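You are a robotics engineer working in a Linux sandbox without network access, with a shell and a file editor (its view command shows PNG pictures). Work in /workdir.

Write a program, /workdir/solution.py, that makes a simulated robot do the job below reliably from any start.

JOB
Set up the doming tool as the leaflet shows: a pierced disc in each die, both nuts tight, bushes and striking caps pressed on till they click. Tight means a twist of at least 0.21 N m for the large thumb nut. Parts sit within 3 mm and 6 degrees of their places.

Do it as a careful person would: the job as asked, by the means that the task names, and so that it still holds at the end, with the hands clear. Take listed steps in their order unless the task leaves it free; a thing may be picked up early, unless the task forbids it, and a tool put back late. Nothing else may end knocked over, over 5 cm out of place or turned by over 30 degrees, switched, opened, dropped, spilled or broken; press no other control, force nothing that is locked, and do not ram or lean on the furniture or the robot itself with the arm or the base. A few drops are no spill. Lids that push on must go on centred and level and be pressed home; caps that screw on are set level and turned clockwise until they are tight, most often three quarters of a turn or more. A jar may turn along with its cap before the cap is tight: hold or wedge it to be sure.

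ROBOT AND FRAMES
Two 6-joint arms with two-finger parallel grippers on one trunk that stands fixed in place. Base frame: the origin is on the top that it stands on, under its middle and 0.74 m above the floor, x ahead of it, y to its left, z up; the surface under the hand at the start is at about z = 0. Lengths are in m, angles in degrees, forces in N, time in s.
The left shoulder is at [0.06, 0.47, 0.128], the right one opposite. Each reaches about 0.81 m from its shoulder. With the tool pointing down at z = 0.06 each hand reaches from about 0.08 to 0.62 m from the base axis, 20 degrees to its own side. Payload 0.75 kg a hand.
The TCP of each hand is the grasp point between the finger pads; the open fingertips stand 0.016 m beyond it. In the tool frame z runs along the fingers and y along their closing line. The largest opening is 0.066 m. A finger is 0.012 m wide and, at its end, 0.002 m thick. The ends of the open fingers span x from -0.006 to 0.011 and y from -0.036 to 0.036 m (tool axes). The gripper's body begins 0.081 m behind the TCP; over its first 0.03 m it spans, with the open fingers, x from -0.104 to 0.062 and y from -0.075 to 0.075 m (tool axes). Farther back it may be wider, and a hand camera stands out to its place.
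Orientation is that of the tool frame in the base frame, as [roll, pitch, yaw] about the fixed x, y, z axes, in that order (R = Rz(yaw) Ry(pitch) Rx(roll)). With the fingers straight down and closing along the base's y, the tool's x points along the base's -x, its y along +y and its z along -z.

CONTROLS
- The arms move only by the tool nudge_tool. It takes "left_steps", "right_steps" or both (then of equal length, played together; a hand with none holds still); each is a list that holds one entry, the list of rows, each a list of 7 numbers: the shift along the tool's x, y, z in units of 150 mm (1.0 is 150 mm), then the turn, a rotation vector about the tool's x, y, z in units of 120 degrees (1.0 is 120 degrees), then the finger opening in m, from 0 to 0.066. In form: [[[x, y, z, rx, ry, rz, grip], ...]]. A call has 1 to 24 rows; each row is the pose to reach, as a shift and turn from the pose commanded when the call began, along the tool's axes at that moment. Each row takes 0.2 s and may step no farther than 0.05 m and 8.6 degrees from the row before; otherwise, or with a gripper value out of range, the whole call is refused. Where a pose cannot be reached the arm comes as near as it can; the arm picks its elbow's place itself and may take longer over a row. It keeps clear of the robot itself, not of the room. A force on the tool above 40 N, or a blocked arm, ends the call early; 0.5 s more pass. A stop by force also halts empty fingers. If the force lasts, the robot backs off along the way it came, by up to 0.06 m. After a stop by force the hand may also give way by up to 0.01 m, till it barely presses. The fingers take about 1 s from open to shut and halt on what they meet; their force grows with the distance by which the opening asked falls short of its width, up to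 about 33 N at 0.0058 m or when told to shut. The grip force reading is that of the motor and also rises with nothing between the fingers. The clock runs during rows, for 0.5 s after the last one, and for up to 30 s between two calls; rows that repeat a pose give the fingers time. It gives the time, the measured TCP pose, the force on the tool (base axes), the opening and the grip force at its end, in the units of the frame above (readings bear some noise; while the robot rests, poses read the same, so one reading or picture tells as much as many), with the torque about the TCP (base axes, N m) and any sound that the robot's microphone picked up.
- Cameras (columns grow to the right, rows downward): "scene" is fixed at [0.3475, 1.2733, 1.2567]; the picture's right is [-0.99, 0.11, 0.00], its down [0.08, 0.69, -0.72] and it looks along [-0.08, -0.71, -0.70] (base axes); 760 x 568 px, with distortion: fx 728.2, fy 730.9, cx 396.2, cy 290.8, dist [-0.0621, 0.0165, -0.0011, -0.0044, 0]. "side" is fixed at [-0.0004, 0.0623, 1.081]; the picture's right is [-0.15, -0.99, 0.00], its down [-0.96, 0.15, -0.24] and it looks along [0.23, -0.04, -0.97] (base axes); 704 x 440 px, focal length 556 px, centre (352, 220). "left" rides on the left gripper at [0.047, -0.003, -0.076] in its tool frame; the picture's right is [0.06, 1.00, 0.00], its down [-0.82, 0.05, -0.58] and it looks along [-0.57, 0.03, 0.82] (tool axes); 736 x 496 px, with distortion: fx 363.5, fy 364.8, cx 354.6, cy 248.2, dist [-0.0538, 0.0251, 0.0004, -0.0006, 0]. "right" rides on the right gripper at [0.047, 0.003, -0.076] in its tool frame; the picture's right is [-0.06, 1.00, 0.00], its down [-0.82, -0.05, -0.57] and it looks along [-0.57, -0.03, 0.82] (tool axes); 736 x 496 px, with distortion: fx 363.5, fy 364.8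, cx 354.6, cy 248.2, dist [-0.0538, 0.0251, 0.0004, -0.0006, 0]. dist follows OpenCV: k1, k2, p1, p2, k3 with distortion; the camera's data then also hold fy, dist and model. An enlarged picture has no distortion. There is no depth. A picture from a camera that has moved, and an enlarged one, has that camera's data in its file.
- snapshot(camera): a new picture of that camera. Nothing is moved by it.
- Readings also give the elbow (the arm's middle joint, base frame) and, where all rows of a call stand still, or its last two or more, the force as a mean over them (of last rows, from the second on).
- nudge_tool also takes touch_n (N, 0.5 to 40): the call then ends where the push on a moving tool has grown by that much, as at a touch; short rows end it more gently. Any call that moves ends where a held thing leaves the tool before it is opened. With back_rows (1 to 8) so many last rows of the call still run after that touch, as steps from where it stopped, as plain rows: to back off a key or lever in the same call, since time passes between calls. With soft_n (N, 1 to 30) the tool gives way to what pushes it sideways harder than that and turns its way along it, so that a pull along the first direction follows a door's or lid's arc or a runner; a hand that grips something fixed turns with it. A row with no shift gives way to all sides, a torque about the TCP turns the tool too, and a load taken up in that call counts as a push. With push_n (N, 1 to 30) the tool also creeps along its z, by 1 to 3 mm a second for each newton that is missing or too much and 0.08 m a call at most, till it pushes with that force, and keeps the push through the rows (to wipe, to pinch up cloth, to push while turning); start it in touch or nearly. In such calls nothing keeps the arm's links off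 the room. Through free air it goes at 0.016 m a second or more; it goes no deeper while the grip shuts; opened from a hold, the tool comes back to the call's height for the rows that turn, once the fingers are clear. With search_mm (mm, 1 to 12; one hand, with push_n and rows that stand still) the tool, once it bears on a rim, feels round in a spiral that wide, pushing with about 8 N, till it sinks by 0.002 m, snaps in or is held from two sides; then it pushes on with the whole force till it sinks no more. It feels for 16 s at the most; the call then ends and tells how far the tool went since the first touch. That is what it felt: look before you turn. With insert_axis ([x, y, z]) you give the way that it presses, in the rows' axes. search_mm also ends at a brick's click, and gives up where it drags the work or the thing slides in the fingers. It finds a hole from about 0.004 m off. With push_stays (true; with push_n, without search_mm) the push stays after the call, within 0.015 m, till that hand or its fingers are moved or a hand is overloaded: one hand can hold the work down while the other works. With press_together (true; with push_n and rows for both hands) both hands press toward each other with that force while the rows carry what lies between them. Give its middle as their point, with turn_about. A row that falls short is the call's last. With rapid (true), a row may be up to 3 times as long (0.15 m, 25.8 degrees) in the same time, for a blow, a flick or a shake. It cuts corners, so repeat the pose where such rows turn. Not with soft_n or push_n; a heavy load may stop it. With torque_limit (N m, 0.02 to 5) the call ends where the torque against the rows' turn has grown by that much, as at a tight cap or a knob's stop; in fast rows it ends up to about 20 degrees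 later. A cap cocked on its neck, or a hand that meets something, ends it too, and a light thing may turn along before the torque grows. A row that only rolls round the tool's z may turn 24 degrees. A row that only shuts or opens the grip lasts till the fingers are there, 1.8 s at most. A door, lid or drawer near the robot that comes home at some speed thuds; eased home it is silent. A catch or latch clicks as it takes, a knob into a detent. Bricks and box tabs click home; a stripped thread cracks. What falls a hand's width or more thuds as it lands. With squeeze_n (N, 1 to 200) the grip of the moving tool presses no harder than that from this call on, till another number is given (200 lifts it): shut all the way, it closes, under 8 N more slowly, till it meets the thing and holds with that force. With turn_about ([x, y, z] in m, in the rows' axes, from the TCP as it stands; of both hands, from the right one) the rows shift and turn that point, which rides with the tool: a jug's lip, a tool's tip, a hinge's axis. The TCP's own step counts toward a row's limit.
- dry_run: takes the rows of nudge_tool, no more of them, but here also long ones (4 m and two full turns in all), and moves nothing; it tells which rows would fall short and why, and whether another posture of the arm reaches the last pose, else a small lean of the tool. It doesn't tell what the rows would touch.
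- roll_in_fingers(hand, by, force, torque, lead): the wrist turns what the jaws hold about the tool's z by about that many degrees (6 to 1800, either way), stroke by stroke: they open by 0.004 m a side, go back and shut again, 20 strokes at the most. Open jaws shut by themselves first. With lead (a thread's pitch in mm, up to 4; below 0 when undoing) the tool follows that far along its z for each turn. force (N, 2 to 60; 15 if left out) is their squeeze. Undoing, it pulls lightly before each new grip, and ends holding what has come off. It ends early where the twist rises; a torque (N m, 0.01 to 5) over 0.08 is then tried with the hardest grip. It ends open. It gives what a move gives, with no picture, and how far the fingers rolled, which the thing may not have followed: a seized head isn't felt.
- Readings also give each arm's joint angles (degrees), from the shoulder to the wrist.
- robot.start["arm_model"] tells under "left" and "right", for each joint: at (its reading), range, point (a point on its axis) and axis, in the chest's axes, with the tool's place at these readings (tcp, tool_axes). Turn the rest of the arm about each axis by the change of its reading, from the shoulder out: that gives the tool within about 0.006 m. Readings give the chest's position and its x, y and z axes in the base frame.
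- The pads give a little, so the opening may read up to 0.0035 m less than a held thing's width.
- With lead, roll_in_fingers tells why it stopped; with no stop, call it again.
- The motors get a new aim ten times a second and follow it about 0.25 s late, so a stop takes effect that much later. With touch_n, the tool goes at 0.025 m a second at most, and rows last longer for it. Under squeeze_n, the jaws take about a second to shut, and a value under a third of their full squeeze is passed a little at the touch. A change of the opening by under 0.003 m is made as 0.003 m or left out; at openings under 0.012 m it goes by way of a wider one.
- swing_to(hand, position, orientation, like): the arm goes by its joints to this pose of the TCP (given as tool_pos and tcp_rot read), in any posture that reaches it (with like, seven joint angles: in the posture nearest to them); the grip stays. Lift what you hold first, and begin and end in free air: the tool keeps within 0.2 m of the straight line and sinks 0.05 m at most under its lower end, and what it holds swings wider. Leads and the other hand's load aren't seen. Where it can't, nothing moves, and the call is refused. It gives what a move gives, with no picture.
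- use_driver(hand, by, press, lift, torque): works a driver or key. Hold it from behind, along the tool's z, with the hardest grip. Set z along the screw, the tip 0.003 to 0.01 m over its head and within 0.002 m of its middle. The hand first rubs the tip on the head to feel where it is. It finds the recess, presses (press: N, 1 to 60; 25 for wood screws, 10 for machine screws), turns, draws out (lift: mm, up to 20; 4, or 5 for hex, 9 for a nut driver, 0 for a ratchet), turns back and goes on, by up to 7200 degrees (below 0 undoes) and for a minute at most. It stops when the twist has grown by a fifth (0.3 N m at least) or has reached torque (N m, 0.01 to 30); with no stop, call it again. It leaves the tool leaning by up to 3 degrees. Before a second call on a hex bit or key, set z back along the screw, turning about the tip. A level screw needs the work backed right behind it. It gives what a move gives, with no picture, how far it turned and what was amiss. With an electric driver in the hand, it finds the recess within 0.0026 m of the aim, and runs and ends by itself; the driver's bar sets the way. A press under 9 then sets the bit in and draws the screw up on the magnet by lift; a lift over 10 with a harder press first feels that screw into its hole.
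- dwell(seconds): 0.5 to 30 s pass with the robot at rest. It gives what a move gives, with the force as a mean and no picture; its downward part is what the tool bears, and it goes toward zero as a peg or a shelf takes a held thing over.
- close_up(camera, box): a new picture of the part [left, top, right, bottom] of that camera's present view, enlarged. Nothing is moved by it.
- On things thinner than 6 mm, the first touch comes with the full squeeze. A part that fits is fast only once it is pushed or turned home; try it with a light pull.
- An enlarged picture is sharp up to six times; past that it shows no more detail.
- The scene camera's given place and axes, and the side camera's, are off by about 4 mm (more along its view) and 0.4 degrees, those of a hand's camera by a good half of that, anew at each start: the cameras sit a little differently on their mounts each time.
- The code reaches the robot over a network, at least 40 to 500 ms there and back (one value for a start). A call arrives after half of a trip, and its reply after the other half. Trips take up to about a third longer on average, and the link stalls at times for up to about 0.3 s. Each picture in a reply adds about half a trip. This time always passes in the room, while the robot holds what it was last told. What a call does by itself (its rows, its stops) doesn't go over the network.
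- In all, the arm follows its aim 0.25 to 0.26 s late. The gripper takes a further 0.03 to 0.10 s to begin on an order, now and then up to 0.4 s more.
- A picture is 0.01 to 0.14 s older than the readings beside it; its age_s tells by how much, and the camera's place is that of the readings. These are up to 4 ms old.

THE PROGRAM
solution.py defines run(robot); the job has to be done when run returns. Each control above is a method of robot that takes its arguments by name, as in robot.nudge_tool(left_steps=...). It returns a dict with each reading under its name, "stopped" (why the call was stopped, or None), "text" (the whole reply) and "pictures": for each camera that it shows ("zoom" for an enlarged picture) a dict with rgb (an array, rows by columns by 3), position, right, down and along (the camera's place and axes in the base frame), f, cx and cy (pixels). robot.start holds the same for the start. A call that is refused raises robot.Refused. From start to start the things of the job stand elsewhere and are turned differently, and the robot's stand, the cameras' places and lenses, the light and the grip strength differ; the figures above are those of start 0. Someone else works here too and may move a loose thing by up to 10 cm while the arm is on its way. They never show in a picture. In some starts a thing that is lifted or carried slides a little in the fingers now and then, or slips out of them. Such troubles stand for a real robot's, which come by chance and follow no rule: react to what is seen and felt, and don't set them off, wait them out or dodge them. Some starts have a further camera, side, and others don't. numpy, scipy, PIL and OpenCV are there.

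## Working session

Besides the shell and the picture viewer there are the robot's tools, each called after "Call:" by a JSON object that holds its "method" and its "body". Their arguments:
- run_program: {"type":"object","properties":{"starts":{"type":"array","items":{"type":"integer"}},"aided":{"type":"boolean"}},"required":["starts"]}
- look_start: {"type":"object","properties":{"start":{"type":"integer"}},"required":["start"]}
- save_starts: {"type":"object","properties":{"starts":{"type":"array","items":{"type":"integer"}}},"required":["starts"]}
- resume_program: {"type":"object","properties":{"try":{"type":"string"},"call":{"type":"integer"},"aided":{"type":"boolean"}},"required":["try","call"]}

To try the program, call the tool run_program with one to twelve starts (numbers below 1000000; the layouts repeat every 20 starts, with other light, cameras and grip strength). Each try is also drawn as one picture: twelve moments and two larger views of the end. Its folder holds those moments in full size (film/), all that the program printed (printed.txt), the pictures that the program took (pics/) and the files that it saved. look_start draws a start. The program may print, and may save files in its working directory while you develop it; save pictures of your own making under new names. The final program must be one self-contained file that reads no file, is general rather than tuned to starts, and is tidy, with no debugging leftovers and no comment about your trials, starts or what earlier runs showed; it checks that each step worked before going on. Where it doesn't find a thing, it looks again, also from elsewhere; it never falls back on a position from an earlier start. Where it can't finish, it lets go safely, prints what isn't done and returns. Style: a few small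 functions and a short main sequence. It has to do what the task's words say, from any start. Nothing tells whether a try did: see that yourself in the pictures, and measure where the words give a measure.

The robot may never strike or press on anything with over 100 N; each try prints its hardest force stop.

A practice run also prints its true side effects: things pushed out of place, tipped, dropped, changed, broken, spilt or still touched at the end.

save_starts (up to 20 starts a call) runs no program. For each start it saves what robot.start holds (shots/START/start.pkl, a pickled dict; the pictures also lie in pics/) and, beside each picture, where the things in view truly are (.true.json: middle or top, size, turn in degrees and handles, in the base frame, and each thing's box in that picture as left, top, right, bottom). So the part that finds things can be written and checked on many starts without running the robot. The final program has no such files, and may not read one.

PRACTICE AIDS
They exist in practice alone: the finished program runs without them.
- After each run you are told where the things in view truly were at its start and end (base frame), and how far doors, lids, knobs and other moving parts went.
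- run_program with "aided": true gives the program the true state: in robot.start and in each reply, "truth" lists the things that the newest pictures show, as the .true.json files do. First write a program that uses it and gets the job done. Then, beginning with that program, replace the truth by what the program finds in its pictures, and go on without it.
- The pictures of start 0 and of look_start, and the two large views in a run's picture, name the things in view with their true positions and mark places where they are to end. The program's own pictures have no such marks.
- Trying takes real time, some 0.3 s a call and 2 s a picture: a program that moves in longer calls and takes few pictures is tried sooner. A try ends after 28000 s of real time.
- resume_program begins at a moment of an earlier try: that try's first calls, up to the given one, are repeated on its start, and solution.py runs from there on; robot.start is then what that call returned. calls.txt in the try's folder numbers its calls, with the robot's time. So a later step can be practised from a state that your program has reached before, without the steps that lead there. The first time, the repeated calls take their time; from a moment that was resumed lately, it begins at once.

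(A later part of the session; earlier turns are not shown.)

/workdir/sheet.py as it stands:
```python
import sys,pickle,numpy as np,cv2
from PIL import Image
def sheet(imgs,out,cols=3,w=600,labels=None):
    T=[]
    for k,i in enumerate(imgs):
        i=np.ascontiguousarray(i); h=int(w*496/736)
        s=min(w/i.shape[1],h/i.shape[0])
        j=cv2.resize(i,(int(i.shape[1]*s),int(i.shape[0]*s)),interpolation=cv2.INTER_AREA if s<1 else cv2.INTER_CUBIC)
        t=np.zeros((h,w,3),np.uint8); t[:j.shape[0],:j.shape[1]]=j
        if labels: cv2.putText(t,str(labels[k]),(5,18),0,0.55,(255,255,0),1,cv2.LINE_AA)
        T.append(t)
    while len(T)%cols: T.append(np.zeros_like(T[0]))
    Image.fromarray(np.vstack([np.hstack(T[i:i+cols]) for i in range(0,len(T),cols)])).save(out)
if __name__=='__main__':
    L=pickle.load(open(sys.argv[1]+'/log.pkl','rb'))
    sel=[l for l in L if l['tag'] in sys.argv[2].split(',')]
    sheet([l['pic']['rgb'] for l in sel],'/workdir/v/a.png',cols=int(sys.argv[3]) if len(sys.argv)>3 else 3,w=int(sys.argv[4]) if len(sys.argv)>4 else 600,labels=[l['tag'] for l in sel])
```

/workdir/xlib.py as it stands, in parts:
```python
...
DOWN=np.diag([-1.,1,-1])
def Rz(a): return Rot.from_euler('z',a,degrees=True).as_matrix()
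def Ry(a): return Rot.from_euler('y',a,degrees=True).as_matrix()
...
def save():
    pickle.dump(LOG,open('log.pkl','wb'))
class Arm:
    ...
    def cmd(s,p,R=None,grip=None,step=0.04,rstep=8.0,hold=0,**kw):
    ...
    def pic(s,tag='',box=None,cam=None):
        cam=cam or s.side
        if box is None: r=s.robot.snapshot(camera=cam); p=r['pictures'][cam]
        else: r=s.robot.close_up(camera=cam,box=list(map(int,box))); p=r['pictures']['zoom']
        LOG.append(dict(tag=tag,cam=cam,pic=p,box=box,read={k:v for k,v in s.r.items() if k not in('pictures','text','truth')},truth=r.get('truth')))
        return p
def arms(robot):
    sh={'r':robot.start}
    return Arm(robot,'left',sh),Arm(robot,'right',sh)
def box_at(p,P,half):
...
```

```bash
cd /workdir; cat > kin.py <<'E'
import numpy as np
from scipy.spatial.transform import Rotation as Rot
J6=[0,1,3,4,5,6]
def rotv(w):
    a=np.linalg.norm(w)
    K=np.array([[0,-w[2],w[1]],[w[2],0,-w[0]],[-w[1],w[0],0]])
    return np.eye(3)+np.sinc(a/np.pi)*K+0.5*np.sinc(a/2/np.pi)**2*K@K
def pose(R,p):
    T=np.eye(4); T[:3,:3]=R; T[:3,3]=p; return T
class Chain:
    def __init__(s,m,chest=(0,0,0.128)):
        s.at=np.radians(m['at'])[J6]; s.pt=np.array(m['point'])[J6]+chest
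        s.ax=np.array(m['axis'])[J6]; s.ax/=np.linalg.norm(s.ax,axis=1)[:,None]
        s.T0=pose(Rot.from_matrix(np.array(m['tool_axes']).T).as_matrix(),np.array(m['tcp'])+chest)
    def fk(s,q,jac=False):
        T=np.eye(4); A=[];P=[]
        for a,p,d in zip(s.ax,s.pt,q-s.at):
            A.append(T[:3,:3]@a); P.append(T[:3,:3]@p+T[:3,3])
            R=rotv(a*d); T=T@pose(R,p-R@p)
        T=T@s.T0
        if not jac: return T
        A=np.array(A);P=np.array(P)
        return T,np.vstack([np.cross(A,T[:3,3]-P).T,A.T]),A,P
    def ik(s,T,q):
        q=q.copy()
        for _ in range(20):
            F,J,_,_=s.fk(q,True)
            e=np.r_[T[:3,3]-F[:3,3],Rot.from_matrix(T[:3,:3]@F[:3,:3].T).as_rotvec()]
            q+=np.linalg.solve(J.T@J+1e-8*np.eye(6),J.T@e)
            if np.abs(e).max()<1e-7: break
        return q
def readT(r,side): return pose(Rot.from_euler('xyz',r[side+'_tcp_rot'],degrees=True).as_matrix(),r[side+'_tool_pos'])
def readq(r,side): return np.radians(r[side+'_joint angles'])[J6]
E
python3 - <<'E'
import pickle,numpy as np
from kin import *
np.set_printoptions(precision=2,suppress=True,linewidth=200)
M,am=pickle.load(open('runs/004_start0/m.pkl','rb'))
C={s:Chain(am[s]) for s in am}
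prev=None
for m in M:
    s=m['side']
    if s!='left': continue
    r=m['read'];q=readq(r,s);T=readT(r,s)
    qi=C[s].ik(T,q); qc=C[s].ik(pose(m['cR'],m['cp']),q)
    print(m['tag'],'%.1f'%r['t'],(T[:3,3]-m['cp'])*1000,'lag',np.degrees(qc-qi),'dq',np.degrees(qi-prev).round(1) if prev is not None else '', *(('fk',np.degrees(qi-q).round(1)) if m['tag']!='rand' and m['tag'][0]!='a' else ()))
    prev=qi
E
```

```text
swing 4.1 [-1.8  4.7 -9.7] lag [ 0.08 -0.32 -1.32  0.03 -0.11 -0.51] dq  fk [ 0.  -0.   0.1 -0.  -0.1 -0. ]
ax0 5.1 [-2.5  2.2 -9. ] lag [-0.12 -0.45 -0.96  0.01  0.02 -0.51] dq [ 0.   0.4 -0.8  0.   0.1 -0.2]
ax0 5.9 [-3.7  1.2 -9.9] lag [-0.27 -0.59 -0.89 -0.03  0.   -0.47] dq [-0.   0.4 -0.5  0.   0.2 -0.2]
ax0 6.7 [-4.1  0.6 -9.9] lag [-0.35 -0.67 -0.76 -0.03 -0.05 -0.54] dq [-0.1  0.3 -0.6 -0.   0.3 -0.1]
ax0 7.6 [-4.3  1.4 -9.6] lag [-0.32 -0.45 -1.07 -0.02  0.04 -0.51] dq [-0.2  0.1 -0.2 -0.   0.1 -0.2]
ax0 8.4 [-4.6  0.8 -9.4] lag [-0.38 -0.54 -0.88 -0.02 -0.06 -0.58] dq [-0.1  0.4 -0.7 -0.   0.3 -0.1]
ax0 9.2 [ -5.1   0.7 -10.3] lag [-0.44 -0.49 -1.14 -0.01  0.15 -0.53] dq [-0.1  0.2 -0.2 -0.  -0.  -0.2]
ax0 10.1 [ -2.6   0.8 -10.3] lag [-0.2  -0.82 -0.57 -0.01 -0.09 -0.29] dq [-0.1  0.  -0.1 -0.   0.  -0.1]
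ax0 10.9 [ -0.4   0.6 -11.1] lag [ 0.   -1.17 -0.11 -0.01 -0.19 -0.09] dq [-0.   0.1  0.  -0.  -0.1 -0. ]
ax0 11.7 [  1.5   0.7 -11.6] lag [ 0.19 -1.41  0.21 -0.01 -0.27  0.1 ] dq [ 0.  -0.   0.2  0.  -0.1  0. ]
ax0 12.5 [  2.2   1.5 -13.8] lag [ 0.31 -1.54 -0.   -0.03 -0.16  0.02] dq [ 0.1 -0.1  0.7  0.  -0.3  0.3]
ax0 13.3 [  2.    1.9 -18.3] lag [ 0.29 -1.9  -0.25  0.03 -0.04  0.01] dq [ 0.2  0.1  0.7 -0.1 -0.3  0.2]
ax0 14.1 [  2.8   1.6 -18.7] lag [ 0.37 -2.16  0.11 -0.02 -0.23  0.09] dq [ 0.1 -0.   0.1  0.1  0.   0.1]
ax0 14.9 [  2.5   1.2 -18.6] lag [ 0.32 -2.2   0.2  -0.03 -0.27  0.04] dq [ 0.2 -0.2  0.4  0.  -0.1  0.2]
ax0 15.8 [  2.9   2.1 -19.3] lag [ 0.42 -2.06 -0.19 -0.04 -0.03  0.04] dq [ 0.1 -0.4  0.8  0.  -0.4  0.2]
ax0 16.6 [  2.3   1.7 -18.5] lag [ 0.31 -2.11  0.03  0.04 -0.26  0.02] dq [ 0.3 -0.2  0.2 -0.1  0.   0.2]
ax0 17.4 [  2.2   1.7 -18. ] lag [ 0.3  -2.09  0.08  0.03 -0.33  0.02] dq [ 0.2 -0.3  0.4  0.  -0.1  0.2]
ax0 18.2 [  0.    1.7 -18.2] lag [ 0.08 -1.81 -0.42  0.03 -0.1  -0.2 ] dq [ 0.  -0.   0.1  0.  -0.1  0. ]
ax0 19.0 [ -2.1   1.7 -18.1] lag [-0.09 -1.5  -0.93 -0.05  0.15 -0.37] dq [-0.  -0.1  0.1  0.1 -0.1 -0. ]
ax0 19.8 [ -4.    1.4 -16.5] lag [-0.31 -1.22 -1.09 -0.01  0.12 -0.59] dq [ 0.  -0.  -0.3 -0.   0.2  0. ]
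ax0 20.6 [ -4.2   1.4 -14.8] lag [-0.33 -0.97 -1.18  0.02  0.19 -0.52] dq [-0.2  0.  -0.4 -0.   0.1 -0.3]
ax1 21.5 [ -3.5  -0.3 -14.6] lag [-0.36 -1.44 -0.35  0.02 -0.18 -0.55] dq [-0.1  0.  -0.1 -0.   0.1 -0.1]
ax1 22.5 [ -3.2  -1.1 -16.9] lag [-0.38 -1.87 -0.06  0.01 -0.26 -0.56] dq [-0.1 -0.   0.5  0.  -0.2 -0.1]
ax1 23.5 [ -2.7  -1.2 -18.6] lag [-0.32 -2.06 -0.09 -0.03 -0.14 -0.5 ] dq [-0.2 -0.3  0.8  0.  -0.4 -0.2]
ax1 24.5 [ -2.5  -1.1 -18.7] lag [-0.3  -2.06 -0.11 -0.03 -0.11 -0.48] dq [-0.1 -0.4  0.7 -0.  -0.3 -0.1]
ax1 25.5 [ -2.   -0.8 -18. ] lag [-0.24 -2.05 -0.01 -0.02 -0.22 -0.42] dq [-0.2 -0.4  0.6 -0.  -0.2 -0.2]
ax1 26.5 [ -2.2  -0.9 -18.2] lag [-0.26 -2.05 -0.06 -0.01 -0.17 -0.44] dq [-0.1 -0.4  0.7 -0.  -0.3 -0.1]
ax1 27.5 [ -2.3   1.4 -18. ] lag [-0.14 -1.55 -0.85 -0.01  0.12 -0.32] dq [-0.  -0.1  0.1 -0.  -0.  -0. ]
ax1 28.5 [ -2.    3.  -15.9] lag [ 0.   -1.11 -1.2  -0.05  0.16 -0.18] dq [-0.  -0.  -0.4  0.   0.3 -0. ]
ax1 29.5 [ -0.7   3.  -10.4] lag [ 0.1  -0.74 -0.75  0.02 -0.12 -0.09] dq [ 0.   0.1 -1.2 -0.1  0.6  0. ]
ax1 30.5 [-0.1  3.7 -9.2] lag [ 0.21 -0.53 -0.87 -0.02 -0.08  0.02] dq [ 0.   0.2 -0.6  0.   0.3  0. ]
ax1 31.5 [  0.8   4.2 -10. ] lag [ 0.33 -0.54 -1.01 -0.02  0.07  0.04] dq [-0.   0.4 -0.6  0.   0.2  0.1]
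ax1 32.5 [ 1.2  4.3 -9.3] lag [ 0.37 -0.56 -0.84 -0.03 -0.08  0.08] dq [ 0.1  0.5 -0.9  0.   0.5  0.1]
ax1 33.5 [ 1.2  4.8 -9.8] lag [ 0.4  -0.44 -1.13 -0.03  0.09  0.11] dq [ 0.1  0.3 -0.5  0.   0.1  0.1]
ax1 34.5 [ 1.1  4.  -9.5] lag [ 0.35 -0.6  -0.8  -0.03 -0.08  0.05] dq [ 0.2  0.6 -1.1  0.   0.5  0.2]
ax1 35.5 [ 1.4  4.6 -9.4] lag [ 0.41 -0.49 -0.96 -0.03 -0.02  0.12] dq [ 0.1  0.4 -0.6  0.   0.3  0.1]
ax1 36.5 [ 1.8  5.2 -9.2] lag [ 0.48 -0.4  -1.09 -0.04  0.01  0.19] dq [ 0.   0.4 -0.7  0.   0.3  0. ]
ax1 37.5 [ 1.9  2.9 -9.2] lag [ 0.36 -0.95 -0.13 -0.04 -0.4   0.07] dq [ 0.   0.1 -0.1  0.   0.1  0. ]
ax1 38.5 [  1.4   1.5 -11.7] lag [ 0.24 -1.42  0.19 -0.05 -0.47 -0.05] dq [ 0.   0.   0.5  0.  -0.3  0. ]
ax1 39.5 [  0.9   0.6 -15.9] lag [ 0.13 -1.91  0.22 -0.02 -0.37 -0.15] dq [-0.   0.   0.8 -0.  -0.4 -0. ]
ax1 40.5 [ -0.4   0.4 -19. ] lag [-0.   -2.01 -0.22 -0.04 -0.06 -0.28] dq [ 0.  -0.3  1.2  0.  -0.6  0. ]
ax2 41.5 [ -1.    1.4 -20.9] lag [ 0.   -1.9  -0.77 -0.05  0.16 -0.27] dq [-0.  -0.1  0.2  0.   0.2 -0. ]
ax2 42.3 [ -1.5   2.3 -22.1] lag [-0.   -1.95 -0.93 -0.02  0.01 -0.27] dq [ 0.   0.1 -0.2 -0.   0.5 -0. ]
ax2 43.1 [ -1.6   2.8 -23.1] lag [-0.   -1.93 -1.16  0.01  0.08 -0.27] dq [-0.  -0.  -0.2 -0.   0.3 -0. ]
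ax2 44.0 [ -1.6   2.4 -22.3] lag [-0.01 -1.86 -1.12 -0.02  0.11 -0.28] dq [ 0.  -0.1 -0.4  0.   0.4  0. ]
ax2 44.8 [ -1.5   2.5 -22.1] lag [ 0.01 -1.82 -1.15 -0.02  0.1  -0.26] dq [-0.  -0.  -0.4 -0.   0.4 -0. ]
ax2 45.6 [ -1.4   2.  -20.4] lag [-0.02 -1.71 -1.   -0.01  0.07 -0.29] dq [ 0.  -0.1 -0.6 -0.   0.4  0. ]
ax2 46.4 [ -1.1   1.5 -18.1] lag [-0.   -1.76 -0.47 -0.05 -0.27 -0.28] dq [-0.   0.  -0.1  0.  -0.1 -0. ]
ax2 47.2 [ -0.6   0.6 -16.2] lag [-0.01 -1.84  0.04 -0.04 -0.48 -0.29] dq [ 0.   0.1 -0.1 -0.  -0.2  0. ]
ax2 48.0 [ -0.2   0.3 -15.2] lag [ 0.01 -1.78  0.12 -0.02 -0.4  -0.28] dq [-0.  -0.1  0.3 -0.  -0.5 -0. ]
ax2 48.8 [ -0.5   0.4 -15.8] lag [-0.02 -1.73 -0.08 -0.02 -0.25 -0.3 ] dq [ 0.  -0.1  0.6  0.  -0.5  0. ]
ax2 49.8 [ -0.2   0.3 -15.3] lag [ 0.01 -1.81  0.15 -0.02 -0.4  -0.28] dq [-0.   0.1  0.2 -0.  -0.2 -0. ]
ax2 50.6 [ -0.3   0.3 -15.3] lag [-0.   -1.81  0.15 -0.02 -0.4  -0.29] dq [ 0.  -0.   0.4  0.  -0.4  0. ]
ax2 51.5 [ -0.4   0.5 -15.6] lag [-0.   -1.77  0.03 -0.02 -0.32 -0.28] dq [-0.  -0.   0.5 -0.  -0.5 -0. ]
ax2 52.3 [ -0.5   0.7 -16. ] lag [ 0.   -1.73 -0.11 -0.02 -0.21 -0.28] dq [-0.  -0.   0.5 -0.  -0.5 -0. ]
ax2 53.1 [ -0.7   1.1 -17.1] lag [ 0.02 -1.73 -0.34 -0.07 -0.08 -0.26] dq [-0.   0.   0.6  0.  -0.5 -0. ]
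ax2 53.9 [ -0.6   0.9 -16.1] lag [ 0.   -1.71 -0.17 -0.02 -0.18 -0.28] dq [ 0.  -0.   0.2 -0.  -0.3  0. ]
ax2 54.7 [ -0.7   1.1 -18. ] lag [ 0.02 -1.74 -0.49 -0.07  0.08 -0.26] dq [-0.   0.  -0.   0.   0.1 -0. ]
ax2 55.5 [ -1.4   2.2 -20. ] lag [ 0.01 -1.73 -0.89 -0.05  0.11 -0.27] dq [ 0.  -0.   0.  -0.   0.3  0. ]
ax2 56.4 [ -1.6   2.6 -19.7] lag [-0.   -1.71 -0.86 -0.01 -0.06 -0.28] dq [ 0.  -0.  -0.4 -0.   0.6  0. ]
ax2 57.2 [ -1.6   2.7 -21.4] lag [ 0.   -1.69 -1.23 -0.01  0.28 -0.27] dq [-0. -0. -0. -0.  0. -0.]
rand 60.4 [-2.21 -0.37 -8.48] lag [-0.28 -1.21 -0.06  0.01 -0.32 -0.61] dq [ -15.6  -31.2   48.1   -2.6  -26.  -111.4]
rand 64.0 [  1.04  75.88 -25.39] lag [  4.75  11.07 -21.65   1.04   9.09 -68.97] dq [ 10.   11.  -19.4  -1.6   6.7 -93.3]
rand 65.0 [-39.18 187.03 -40.27] lag [   6.54  105.51 -203.4     1.52  107.38  138.17] dq [ 0.   0.  -0.  -0.1 -0.  -0.3]
rand 66.0 [  57.55 -132.83   14.63] lag [ -8.28 -21.39  30.23   4.63  -4.01 115.95] dq [ 0.1  2.  -2.7 -0.6  0.6  0. ]
rand 71.2 [-239.46  228.31  -40.48] lag [ -340.58  -752.6   1905.45 -1485.35  -413.02  3418.07] dq [ 39.4 -35.1  37.7 -11.5   3.9 213.6]
rand 73.5 [-243.35  213.37  -36.61] lag [-24.95  59.08 -92.96   5.11  35.99  96.24] dq [ -8.    4.7   8.1   7.9 -18.1 -60.3]
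rand 76.4 [  53.47 -274.32   26.38] lag [-28.75 -51.12  77.92  12.66 -23.72  98.09] dq [ -28.3   54.1 -101.3    0.6   49.9 -106.9]
rand 80.0 [-229.79  239.83  -41.53] lag [ -29.43   79.95 -125.16   12.57   61.82   82.96] dq [ 36.4 -62.6 107.6 -13.8 -51.1 155. ]
rand 84.2 [-49.74 186.58 -20.57] lag [ -9.49  42.52 -58.52  26.48  23.33 110.83] dq [ -22.     4.8  -15.3    2.5   19.  -156.3]
rand 87.8 [  3.42 -68.64   4.47] lag [  2.16 -10.06  13.27 -16.4   -2.68 134.73] dq [-18.7  23.5 -26.3  25.3  -5.6  82. ]
rand 90.0 [-195.03  298.64  -42.26] lag [ -14.72   79.16 -117.35   -1.6    48.17  105.51] dq [ 30.  -33.6  49.  -14.1 -17.7  -4.8]
rand 93.2 [-59.52 141.66 -17.71] lag [  4.67  27.06 -35.97  -4.69   8.63 130.99] dq [ -23.4   14.9  -22.7    7.9   13.  -121.7]
rand 95.9 [  78.34 -286.43   31.71] lag [-3024.08  4977.23   142.11  1188.94  3118.92 -7981.51] dq [ -6.4  39.6 -62.   -0.4  12.6  55.7]
rand 98.5 [-309.53  165.09  -44.12] lag [ -35.5    91.51 -158.93    4.09   74.95   79.63] dq [ 40.1 -39.   61.5 -12.4 -14.4  60.4]
rand 101.5 [-142.34  164.68  -27.29] lag [-17.57  63.4  -92.15  12.41  54.34  97.36] dq [-11.7 -10.4   8.8  -9.   -4.7  79.1]
rand 104.0 [ -32.99 -356.67   23.72] lag [-42.49 -39.48  68.1   19.95 -11.99  85.05] dq [ -15.3   72.  -100.6    2.2   37.6  -39.9]
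rand 106.5 [-43.7  139.38 -16.19] lag [  6.72  30.92 -39.49  -4.86  15.17 132.82] dq [ -7.3 -66.1  87.8  18.  -26.2 -13.5]
rand 108.8 [-205.1    66.84  -20.49] lag [-21.03  39.23 -60.04   0.24  36.79  99.24] dq [ 19.    9.    3.4  -9.4 -17.5 -31.3]
rand 112.2 [ 113.02 -176.02   14.05] lag [-13.63 -25.59  32.68  17.56  11.92  93.32] dq [ -21.2   22.6  -40.8   -4.8   24.7 -111. ]
rand 114.7 [-304.37  103.16  -40.73] lag [ -44.47  100.02 -189.18   23.9    94.71   65.67] dq [ 44.2 -11.3  21.3  -3.8   2.4  53.3]
rand 118.0 [-229.19  180.35  -48.38] lag [-24.39  46.12 -69.99  -2.3   23.6   87.12] dq [-11.  -18.7  19.7  18.  -14.   81.7]
rand 120.2 [-136.4  -195.44    4.14] lag [-30.92 -11.43  17.2    5.7   -0.34  78.4 ] dq [-19.9  37.8 -44.5  -3.4   8.1 -72. ]
swing 122.8 [ 1.2 -1.  -2.7] lag [-0.3  -0.6  -0.14  0.04  0.12  0.4 ] dq [-63.5 -53.1  38.9   4.7  23.6 117.7] fk [ 0.1 -0.1  0.1 -0.  -0.1  0.1]
```

```bash
cd /workdir; python3 sheet.py runs/004_start0 r 8 240
```

```text
(no output)
```

View /workdir/v/a.png

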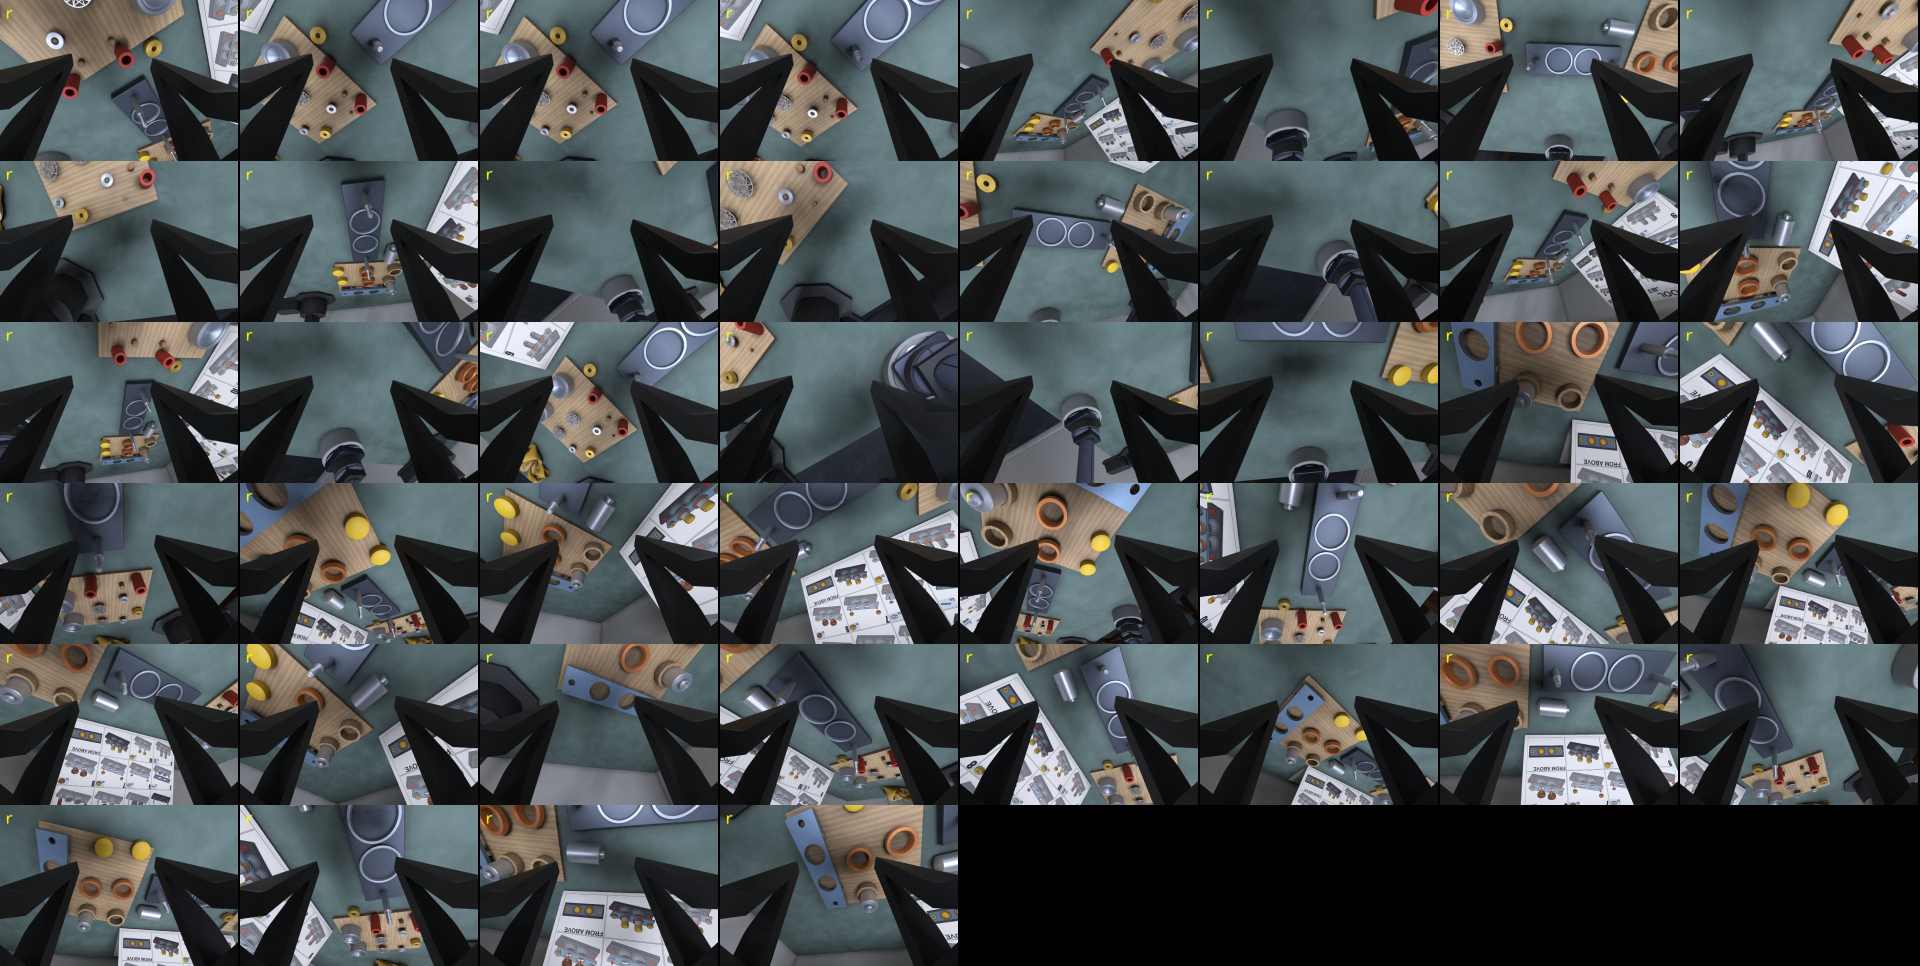

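```bash
cd /workdir; python3 -c "import matplotlib; print(matplotlib.__version__)"; python3 -c "import numba" ; python3 - <<'E'
import pickle,numpy as np,cv2
from PIL import Image
def logc(rgb):
    I=np.log(cv2.GaussianBlur(rgb.astype(np.float32),(0,0),1.0)+4)
    return I[...,0]-I[...,1],I[...,2]-I[...,1],I.mean(-1)
W=900
can=np.zeros((W,W,3)); cnt=np.zeros((W,W))
can2=np.zeros((W,W,3)); cnt2=np.zeros((W,W))
for s in range(20):
    st=pickle.load(open(f'shots/{s}/start.pkl','rb'))
    out=[]
    for c in ('left','right','scene'):
        rgb=st['pictures'][c]['rgb']; a,b,l=logc(rgb)
        m=(a<-0.1)&(a>-0.6)&(b<0.15)&(b>-0.25)&(l>3.6)
        a0,b0,l0=np.median(a[m]),np.median(b[m]),np.median(l[m])
        out.append('%.2f %.2f %.1f'%(a0,b0,l0))
        if c=='scene': continue
        g=np.hypot(cv2.Sobel(a,-1,1,0),cv2.Sobel(a,-1,0,1))+np.hypot(cv2.Sobel(b,-1,1,0),cv2.Sobel(b,-1,0,1))
        k=(g<0.25)&(l>3.0)
        for cv,cn,A,B in ((can,cnt,a,b),(can2,cnt2,a-a0-0.27,b-b0-0.03)):
            u=np.clip(((A[k]+0.8)*300).astype(int),0,W-1); v=np.clip(((1-B[k])*300).astype(int),0,W-1)
            np.add.at(cv,(v,u),rgb[k]); np.add.at(cn,(v,u),1)
    print(s,' | '.join(out))
O=[]
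for cv,cn in ((can,cnt),(can2,cnt2)):
    o=cv/np.maximum(cn,1)[...,None]; o=o/np.maximum(o.max(-1,keepdims=True),1)*np.clip(np.log(cn+1)/5,0,1)[...,None]*255
    o=o.astype(np.uint8).copy()
    for x in np.arange(-0.5,2.1,0.5): cv2.line(o,(int((x+.8)*300),0),(int((x+.8)*300),W),(60,60,60)); cv2.putText(o,'%.1f'%x,(int((x+.8)*300),15),0,.5,(255,255,255))
    for x in np.arange(-1.5,1,0.5): cv2.line(o,(0,int((1-x)*300)),(W,int((1-x)*300)),(60,60,60)); cv2.putText(o,'%.1f'%x,(0,int((1-x)*300)),0,.5,(255,255,255))
    O.append(o)
Image.fromarray(np.hstack(O)).save('v/a.png')
E
```

```text
0 -0.18 0.03 4.6 | -0.18 0.03 4.4 | -0.16 0.00 4.3
1 -0.12 -0.05 4.5 | -0.11 -0.07 4.4 | -0.10 -0.07 4.5
2 -0.13 -0.04 4.8 | -0.12 -0.06 4.7 | -0.14 -0.04 4.9
3 -0.13 -0.07 4.5 | -0.11 -0.04 4.7 | -0.16 -0.04 4.6
4 -0.10 -0.07 4.4 | -0.11 0.11 4.8 | nan nan nan
5 -0.11 -0.07 4.7 | -0.17 -0.02 4.5 | -0.11 -0.06 4.7
6 -0.11 -0.02 4.6 | -0.15 -0.01 4.5 | -0.14 0.02 4.7
7 -0.10 -0.09 4.4 | -0.12 -0.08 4.4 | -0.13 -0.06 4.8
8 -0.14 -0.05 4.6 | -0.14 -0.04 4.5 | -0.13 -0.06 4.7
9 -0.11 -0.08 4.6 | -0.14 -0.06 4.5 | -0.11 0.14 4.8
10 nan nan nan | -0.12 -0.13 4.3 | -0.13 -0.06 4.6
11 -0.18 0.03 4.4 | -0.12 -0.02 4.4 | -0.10 -0.08 4.3
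12 -0.14 -0.03 4.7 | -0.12 -0.05 4.6 | -0.12 -0.06 4.6
13 -0.13 -0.07 4.6 | -0.12 -0.08 4.5 | -0.16 -0.05 4.5
14 -0.11 -0.06 4.9 | -0.11 -0.06 4.5 | -0.12 -0.05 4.6
15 -0.10 -0.06 4.4 | -0.16 -0.00 4.6 | -0.16 -0.00 4.6
16 -0.11 -0.09 4.5 | -0.11 0.14 4.0 | -0.12 -0.05 4.5
17 -0.12 -0.13 4.6 | -0.13 -0.10 4.5 | -0.11 -0.12 4.6
18 -0.14 -0.02 4.5 | -0.13 -0.02 4.7 | -0.13 -0.04 4.6
19 -0.14 -0.08 4.4 | -0.13 -0.06 4.4 | nan nan nanTraceback (most recent call last):
  File "<string>", line 1, in <module>
    import matplotlib; print(matplotlib.__version__)
    ^^^^^^^^^^^^^^^^^
ModuleNotFoundError: No module named 'matplotlib'
Traceback (most recent call last):
  File "<string>", line 1, in <module>
    import numba
ModuleNotFoundError: No module named 'numba'
numpy/_core/fromnumeric.py:3860: RuntimeWarning: Mean of empty slice.
  return _methods._mean(a, axis=axis, dtype=dtype,
numpy/_core/_methods.py:144: RuntimeWarning: invalid value encountered in divide
  ret = ret.dtype.type(ret / rcount)
<stdin>:21: RuntimeWarning: invalid value encountered in cast
```

View /workdir/v/a.png

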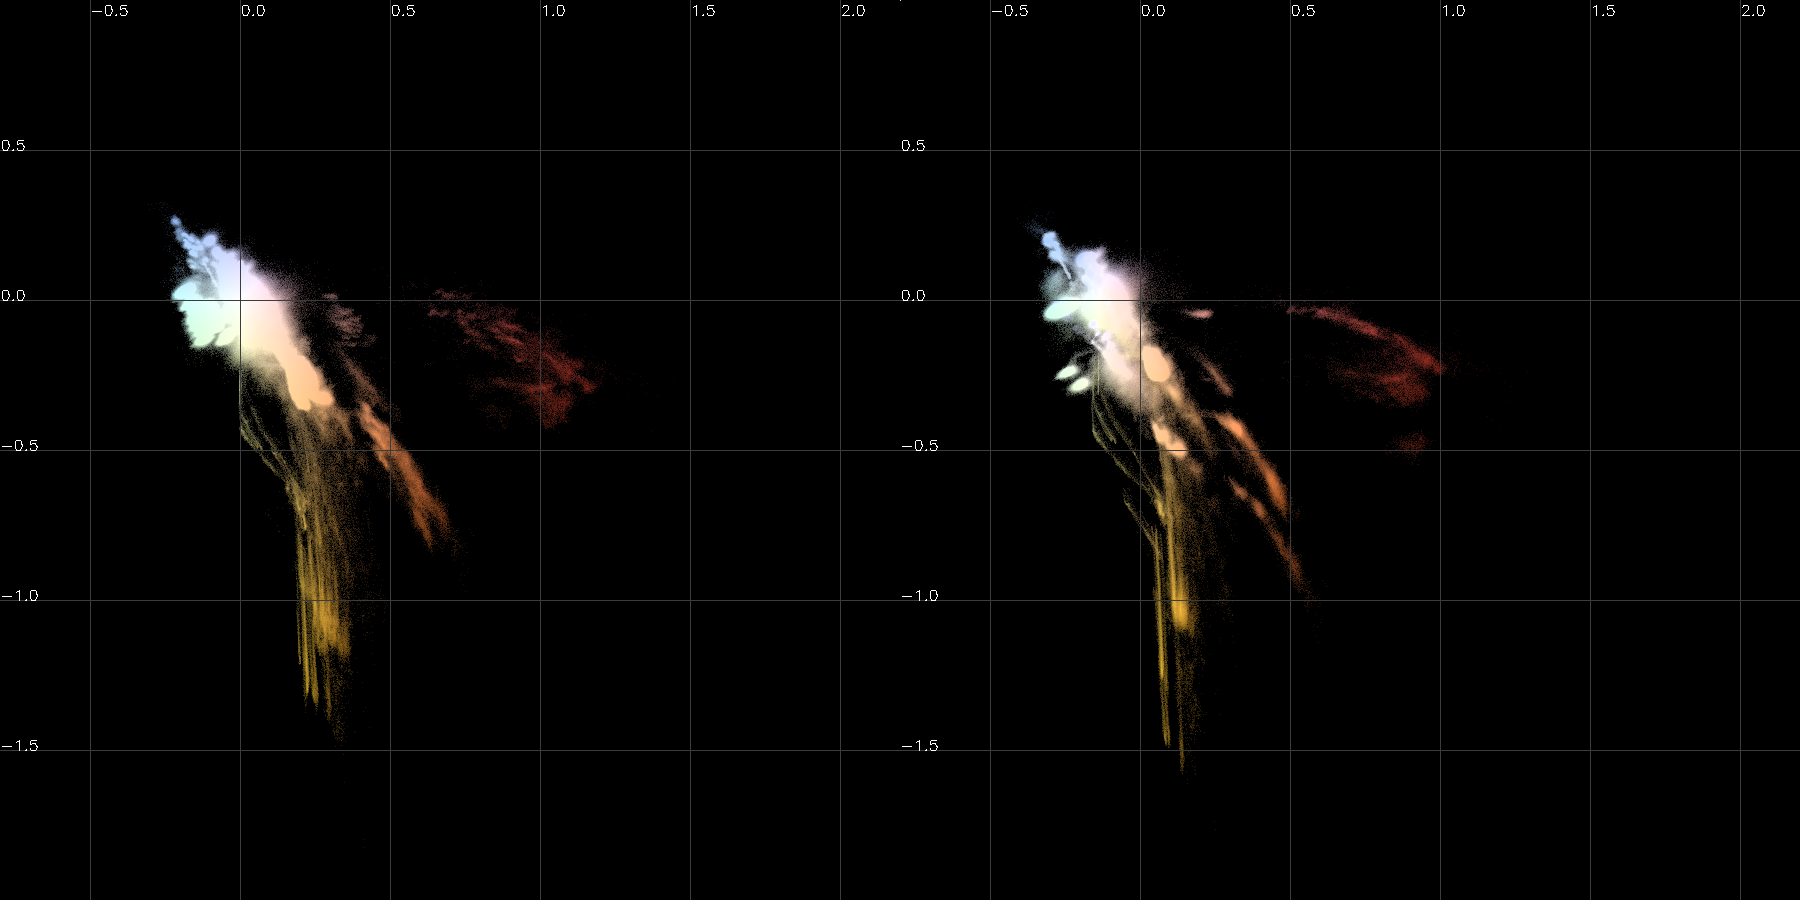

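```bash
cd /workdir; cat > solution.py <<'E'
import sys; sys.path.insert(0,'/workdir')
from xlib import *
def run(robot):
    L,R=arms(robot)
    def swing(A,p,Rm):
        r=robot.swing_to(hand=A.side,position=list(map(float,p)),orientation=list(map(float,Rot.from_matrix(Rm).as_euler('xyz',degrees=True))))
        A.sh['r']=r; A.cp,A.cR=np.array(p,float),Rm; return r
    swing(R,[0.25,-0.45,0.25],DOWN); swing(L,[0.25,0.45,0.3],DOWN)
    p=L.pic('scene',cam='scene')
    for k,(y,z) in enumerate([(0.0,0.19),(-0.16,0.19),(0.0,0.1),(-0.16,0.1),(0,0.03),(-0.16,0.03)]):
        L.pic('leaf',box_at(p,[0.49+z*0.5,y+0.0,z],0.065),cam='scene')
    swing(L,[0.3,0.15,0.15],DOWN)
    swing(R,[0.3,-0.2,0.17],Rz(90)@Ry(-45)@DOWN)
    for yaw in (0,-45,-90):
        L.cmd(L.cp,Rz(yaw)@DOWN)
        R.pic('hand'); R.pic('handz',[240,160,480,320])
    swing(R,[0.25,-0.45,0.25],DOWN)
    L.cmd([0.15,0.15,0.15],Rz(-90)@DOWN)
    for g in (0.066,0.05,0.035,0.02,0.0):
        L.cmd(L.cp,grip=g,hold=3); L.pic('fing'); L.pic('fingz',[170,90,540,340]); print(L.r['left_opening'],L.r['t'])
    save()
E
```

```text
(no output)
```

Call:
{"method": "run_program", "body": {"starts": [10]}}

```text
start 10: the program ran to its end; ended at 31 s after 37 calls; force stops 0; side effects: none; picture: runs/005_start10/film.png
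truly, at the start (base frame, m): die bolster middle [0.3, -0.14, 0.046], turned -90.0 degrees; guide plate middle [0.345, -0.505, 0.026], turned 0.0 degrees; cup die middle [0.433, 0.154, 0.024], turned 94.0 degrees; pierced disc middle [0.35, 0.205, 0.024], turned -90.0 degrees; post sleeve middle [0.287, 0.143, 0.03], turned -177.0 degrees; thick washer middle [0.285, 0.215, 0.021], turned -90.0 degrees; doming punch middle [0.433, -0.335, 0.044], turned -90.0 degrees; cup die middle [0.421, 0.038, 0.024], turned 153.0 degrees; pierced disc middle [0.35, 0.13, 0.024], turned -90.0 degrees; post sleeve middle [0.262, 0.029, 0.03], turned 156.0 degrees; thick washer middle [0.285, 0.1, 0.021], turned -90.0 degrees; doming punch middle [0.433, -0.42, 0.044], turned -90.0 degrees; large thumb nut middle [0.224, 0.201, 0.017], turned -5.0 degrees; guide bush middle [0.312, -0.349, 0.02], turned -13.0 degrees; striking cap middle [0.221, -0.286, 0.015], turned -150.0 degrees; large thumb nut middle [0.243, 0.08, 0.017], turned -90.0 degrees
truly, at the end (base frame, m): die bolster middle [0.3, -0.14, 0.046], turned -90.0 degrees; guide plate middle [0.345, -0.505, 0.026], turned 0.0 degrees; cup die middle [0.433, 0.154, 0.024], turned 94.0 degrees; pierced disc middle [0.35, 0.205, 0.024], turned -90.0 degrees; post sleeve middle [0.287, 0.143, 0.03], turned -177.0 degrees; thick washer middle [0.285, 0.215, 0.021], turned -90.0 degrees; doming punch middle [0.433, -0.335, 0.044], turned -90.0 degrees; cup die middle [0.421, 0.038, 0.024], turned 153.0 degrees; pierced disc middle [0.35, 0.13, 0.024], turned -90.0 degrees; post sleeve middle [0.262, 0.029, 0.03], turned 156.0 degrees; thick washer middle [0.285, 0.1, 0.021], turned -90.0 degrees; doming punch middle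 [0.433, -0.42, 0.044], turned -90.0 degrees; large thumb nut middle [0.224, 0.201, 0.017], turned -5.0 degrees; guide bush middle [0.312, -0.349, 0.02], turned -13.0 degrees; striking cap middle [0.221, -0.286, 0.015], turned -150.0 degrees; large thumb nut middle [0.243, 0.08, 0.017], turned -90.0 degrees
0.0661 21.1
0.05 23.3
0.0349 25.7
0.02 28.0
0.0 30.3
```

```bash
cd /workdir; python3 sheet.py runs/005_start10 leaf 3 620; cp v/a.png v/b.png; python3 sheet.py runs/005_start10 hand,handz,fing 4 470
```

```text
(no output)
```

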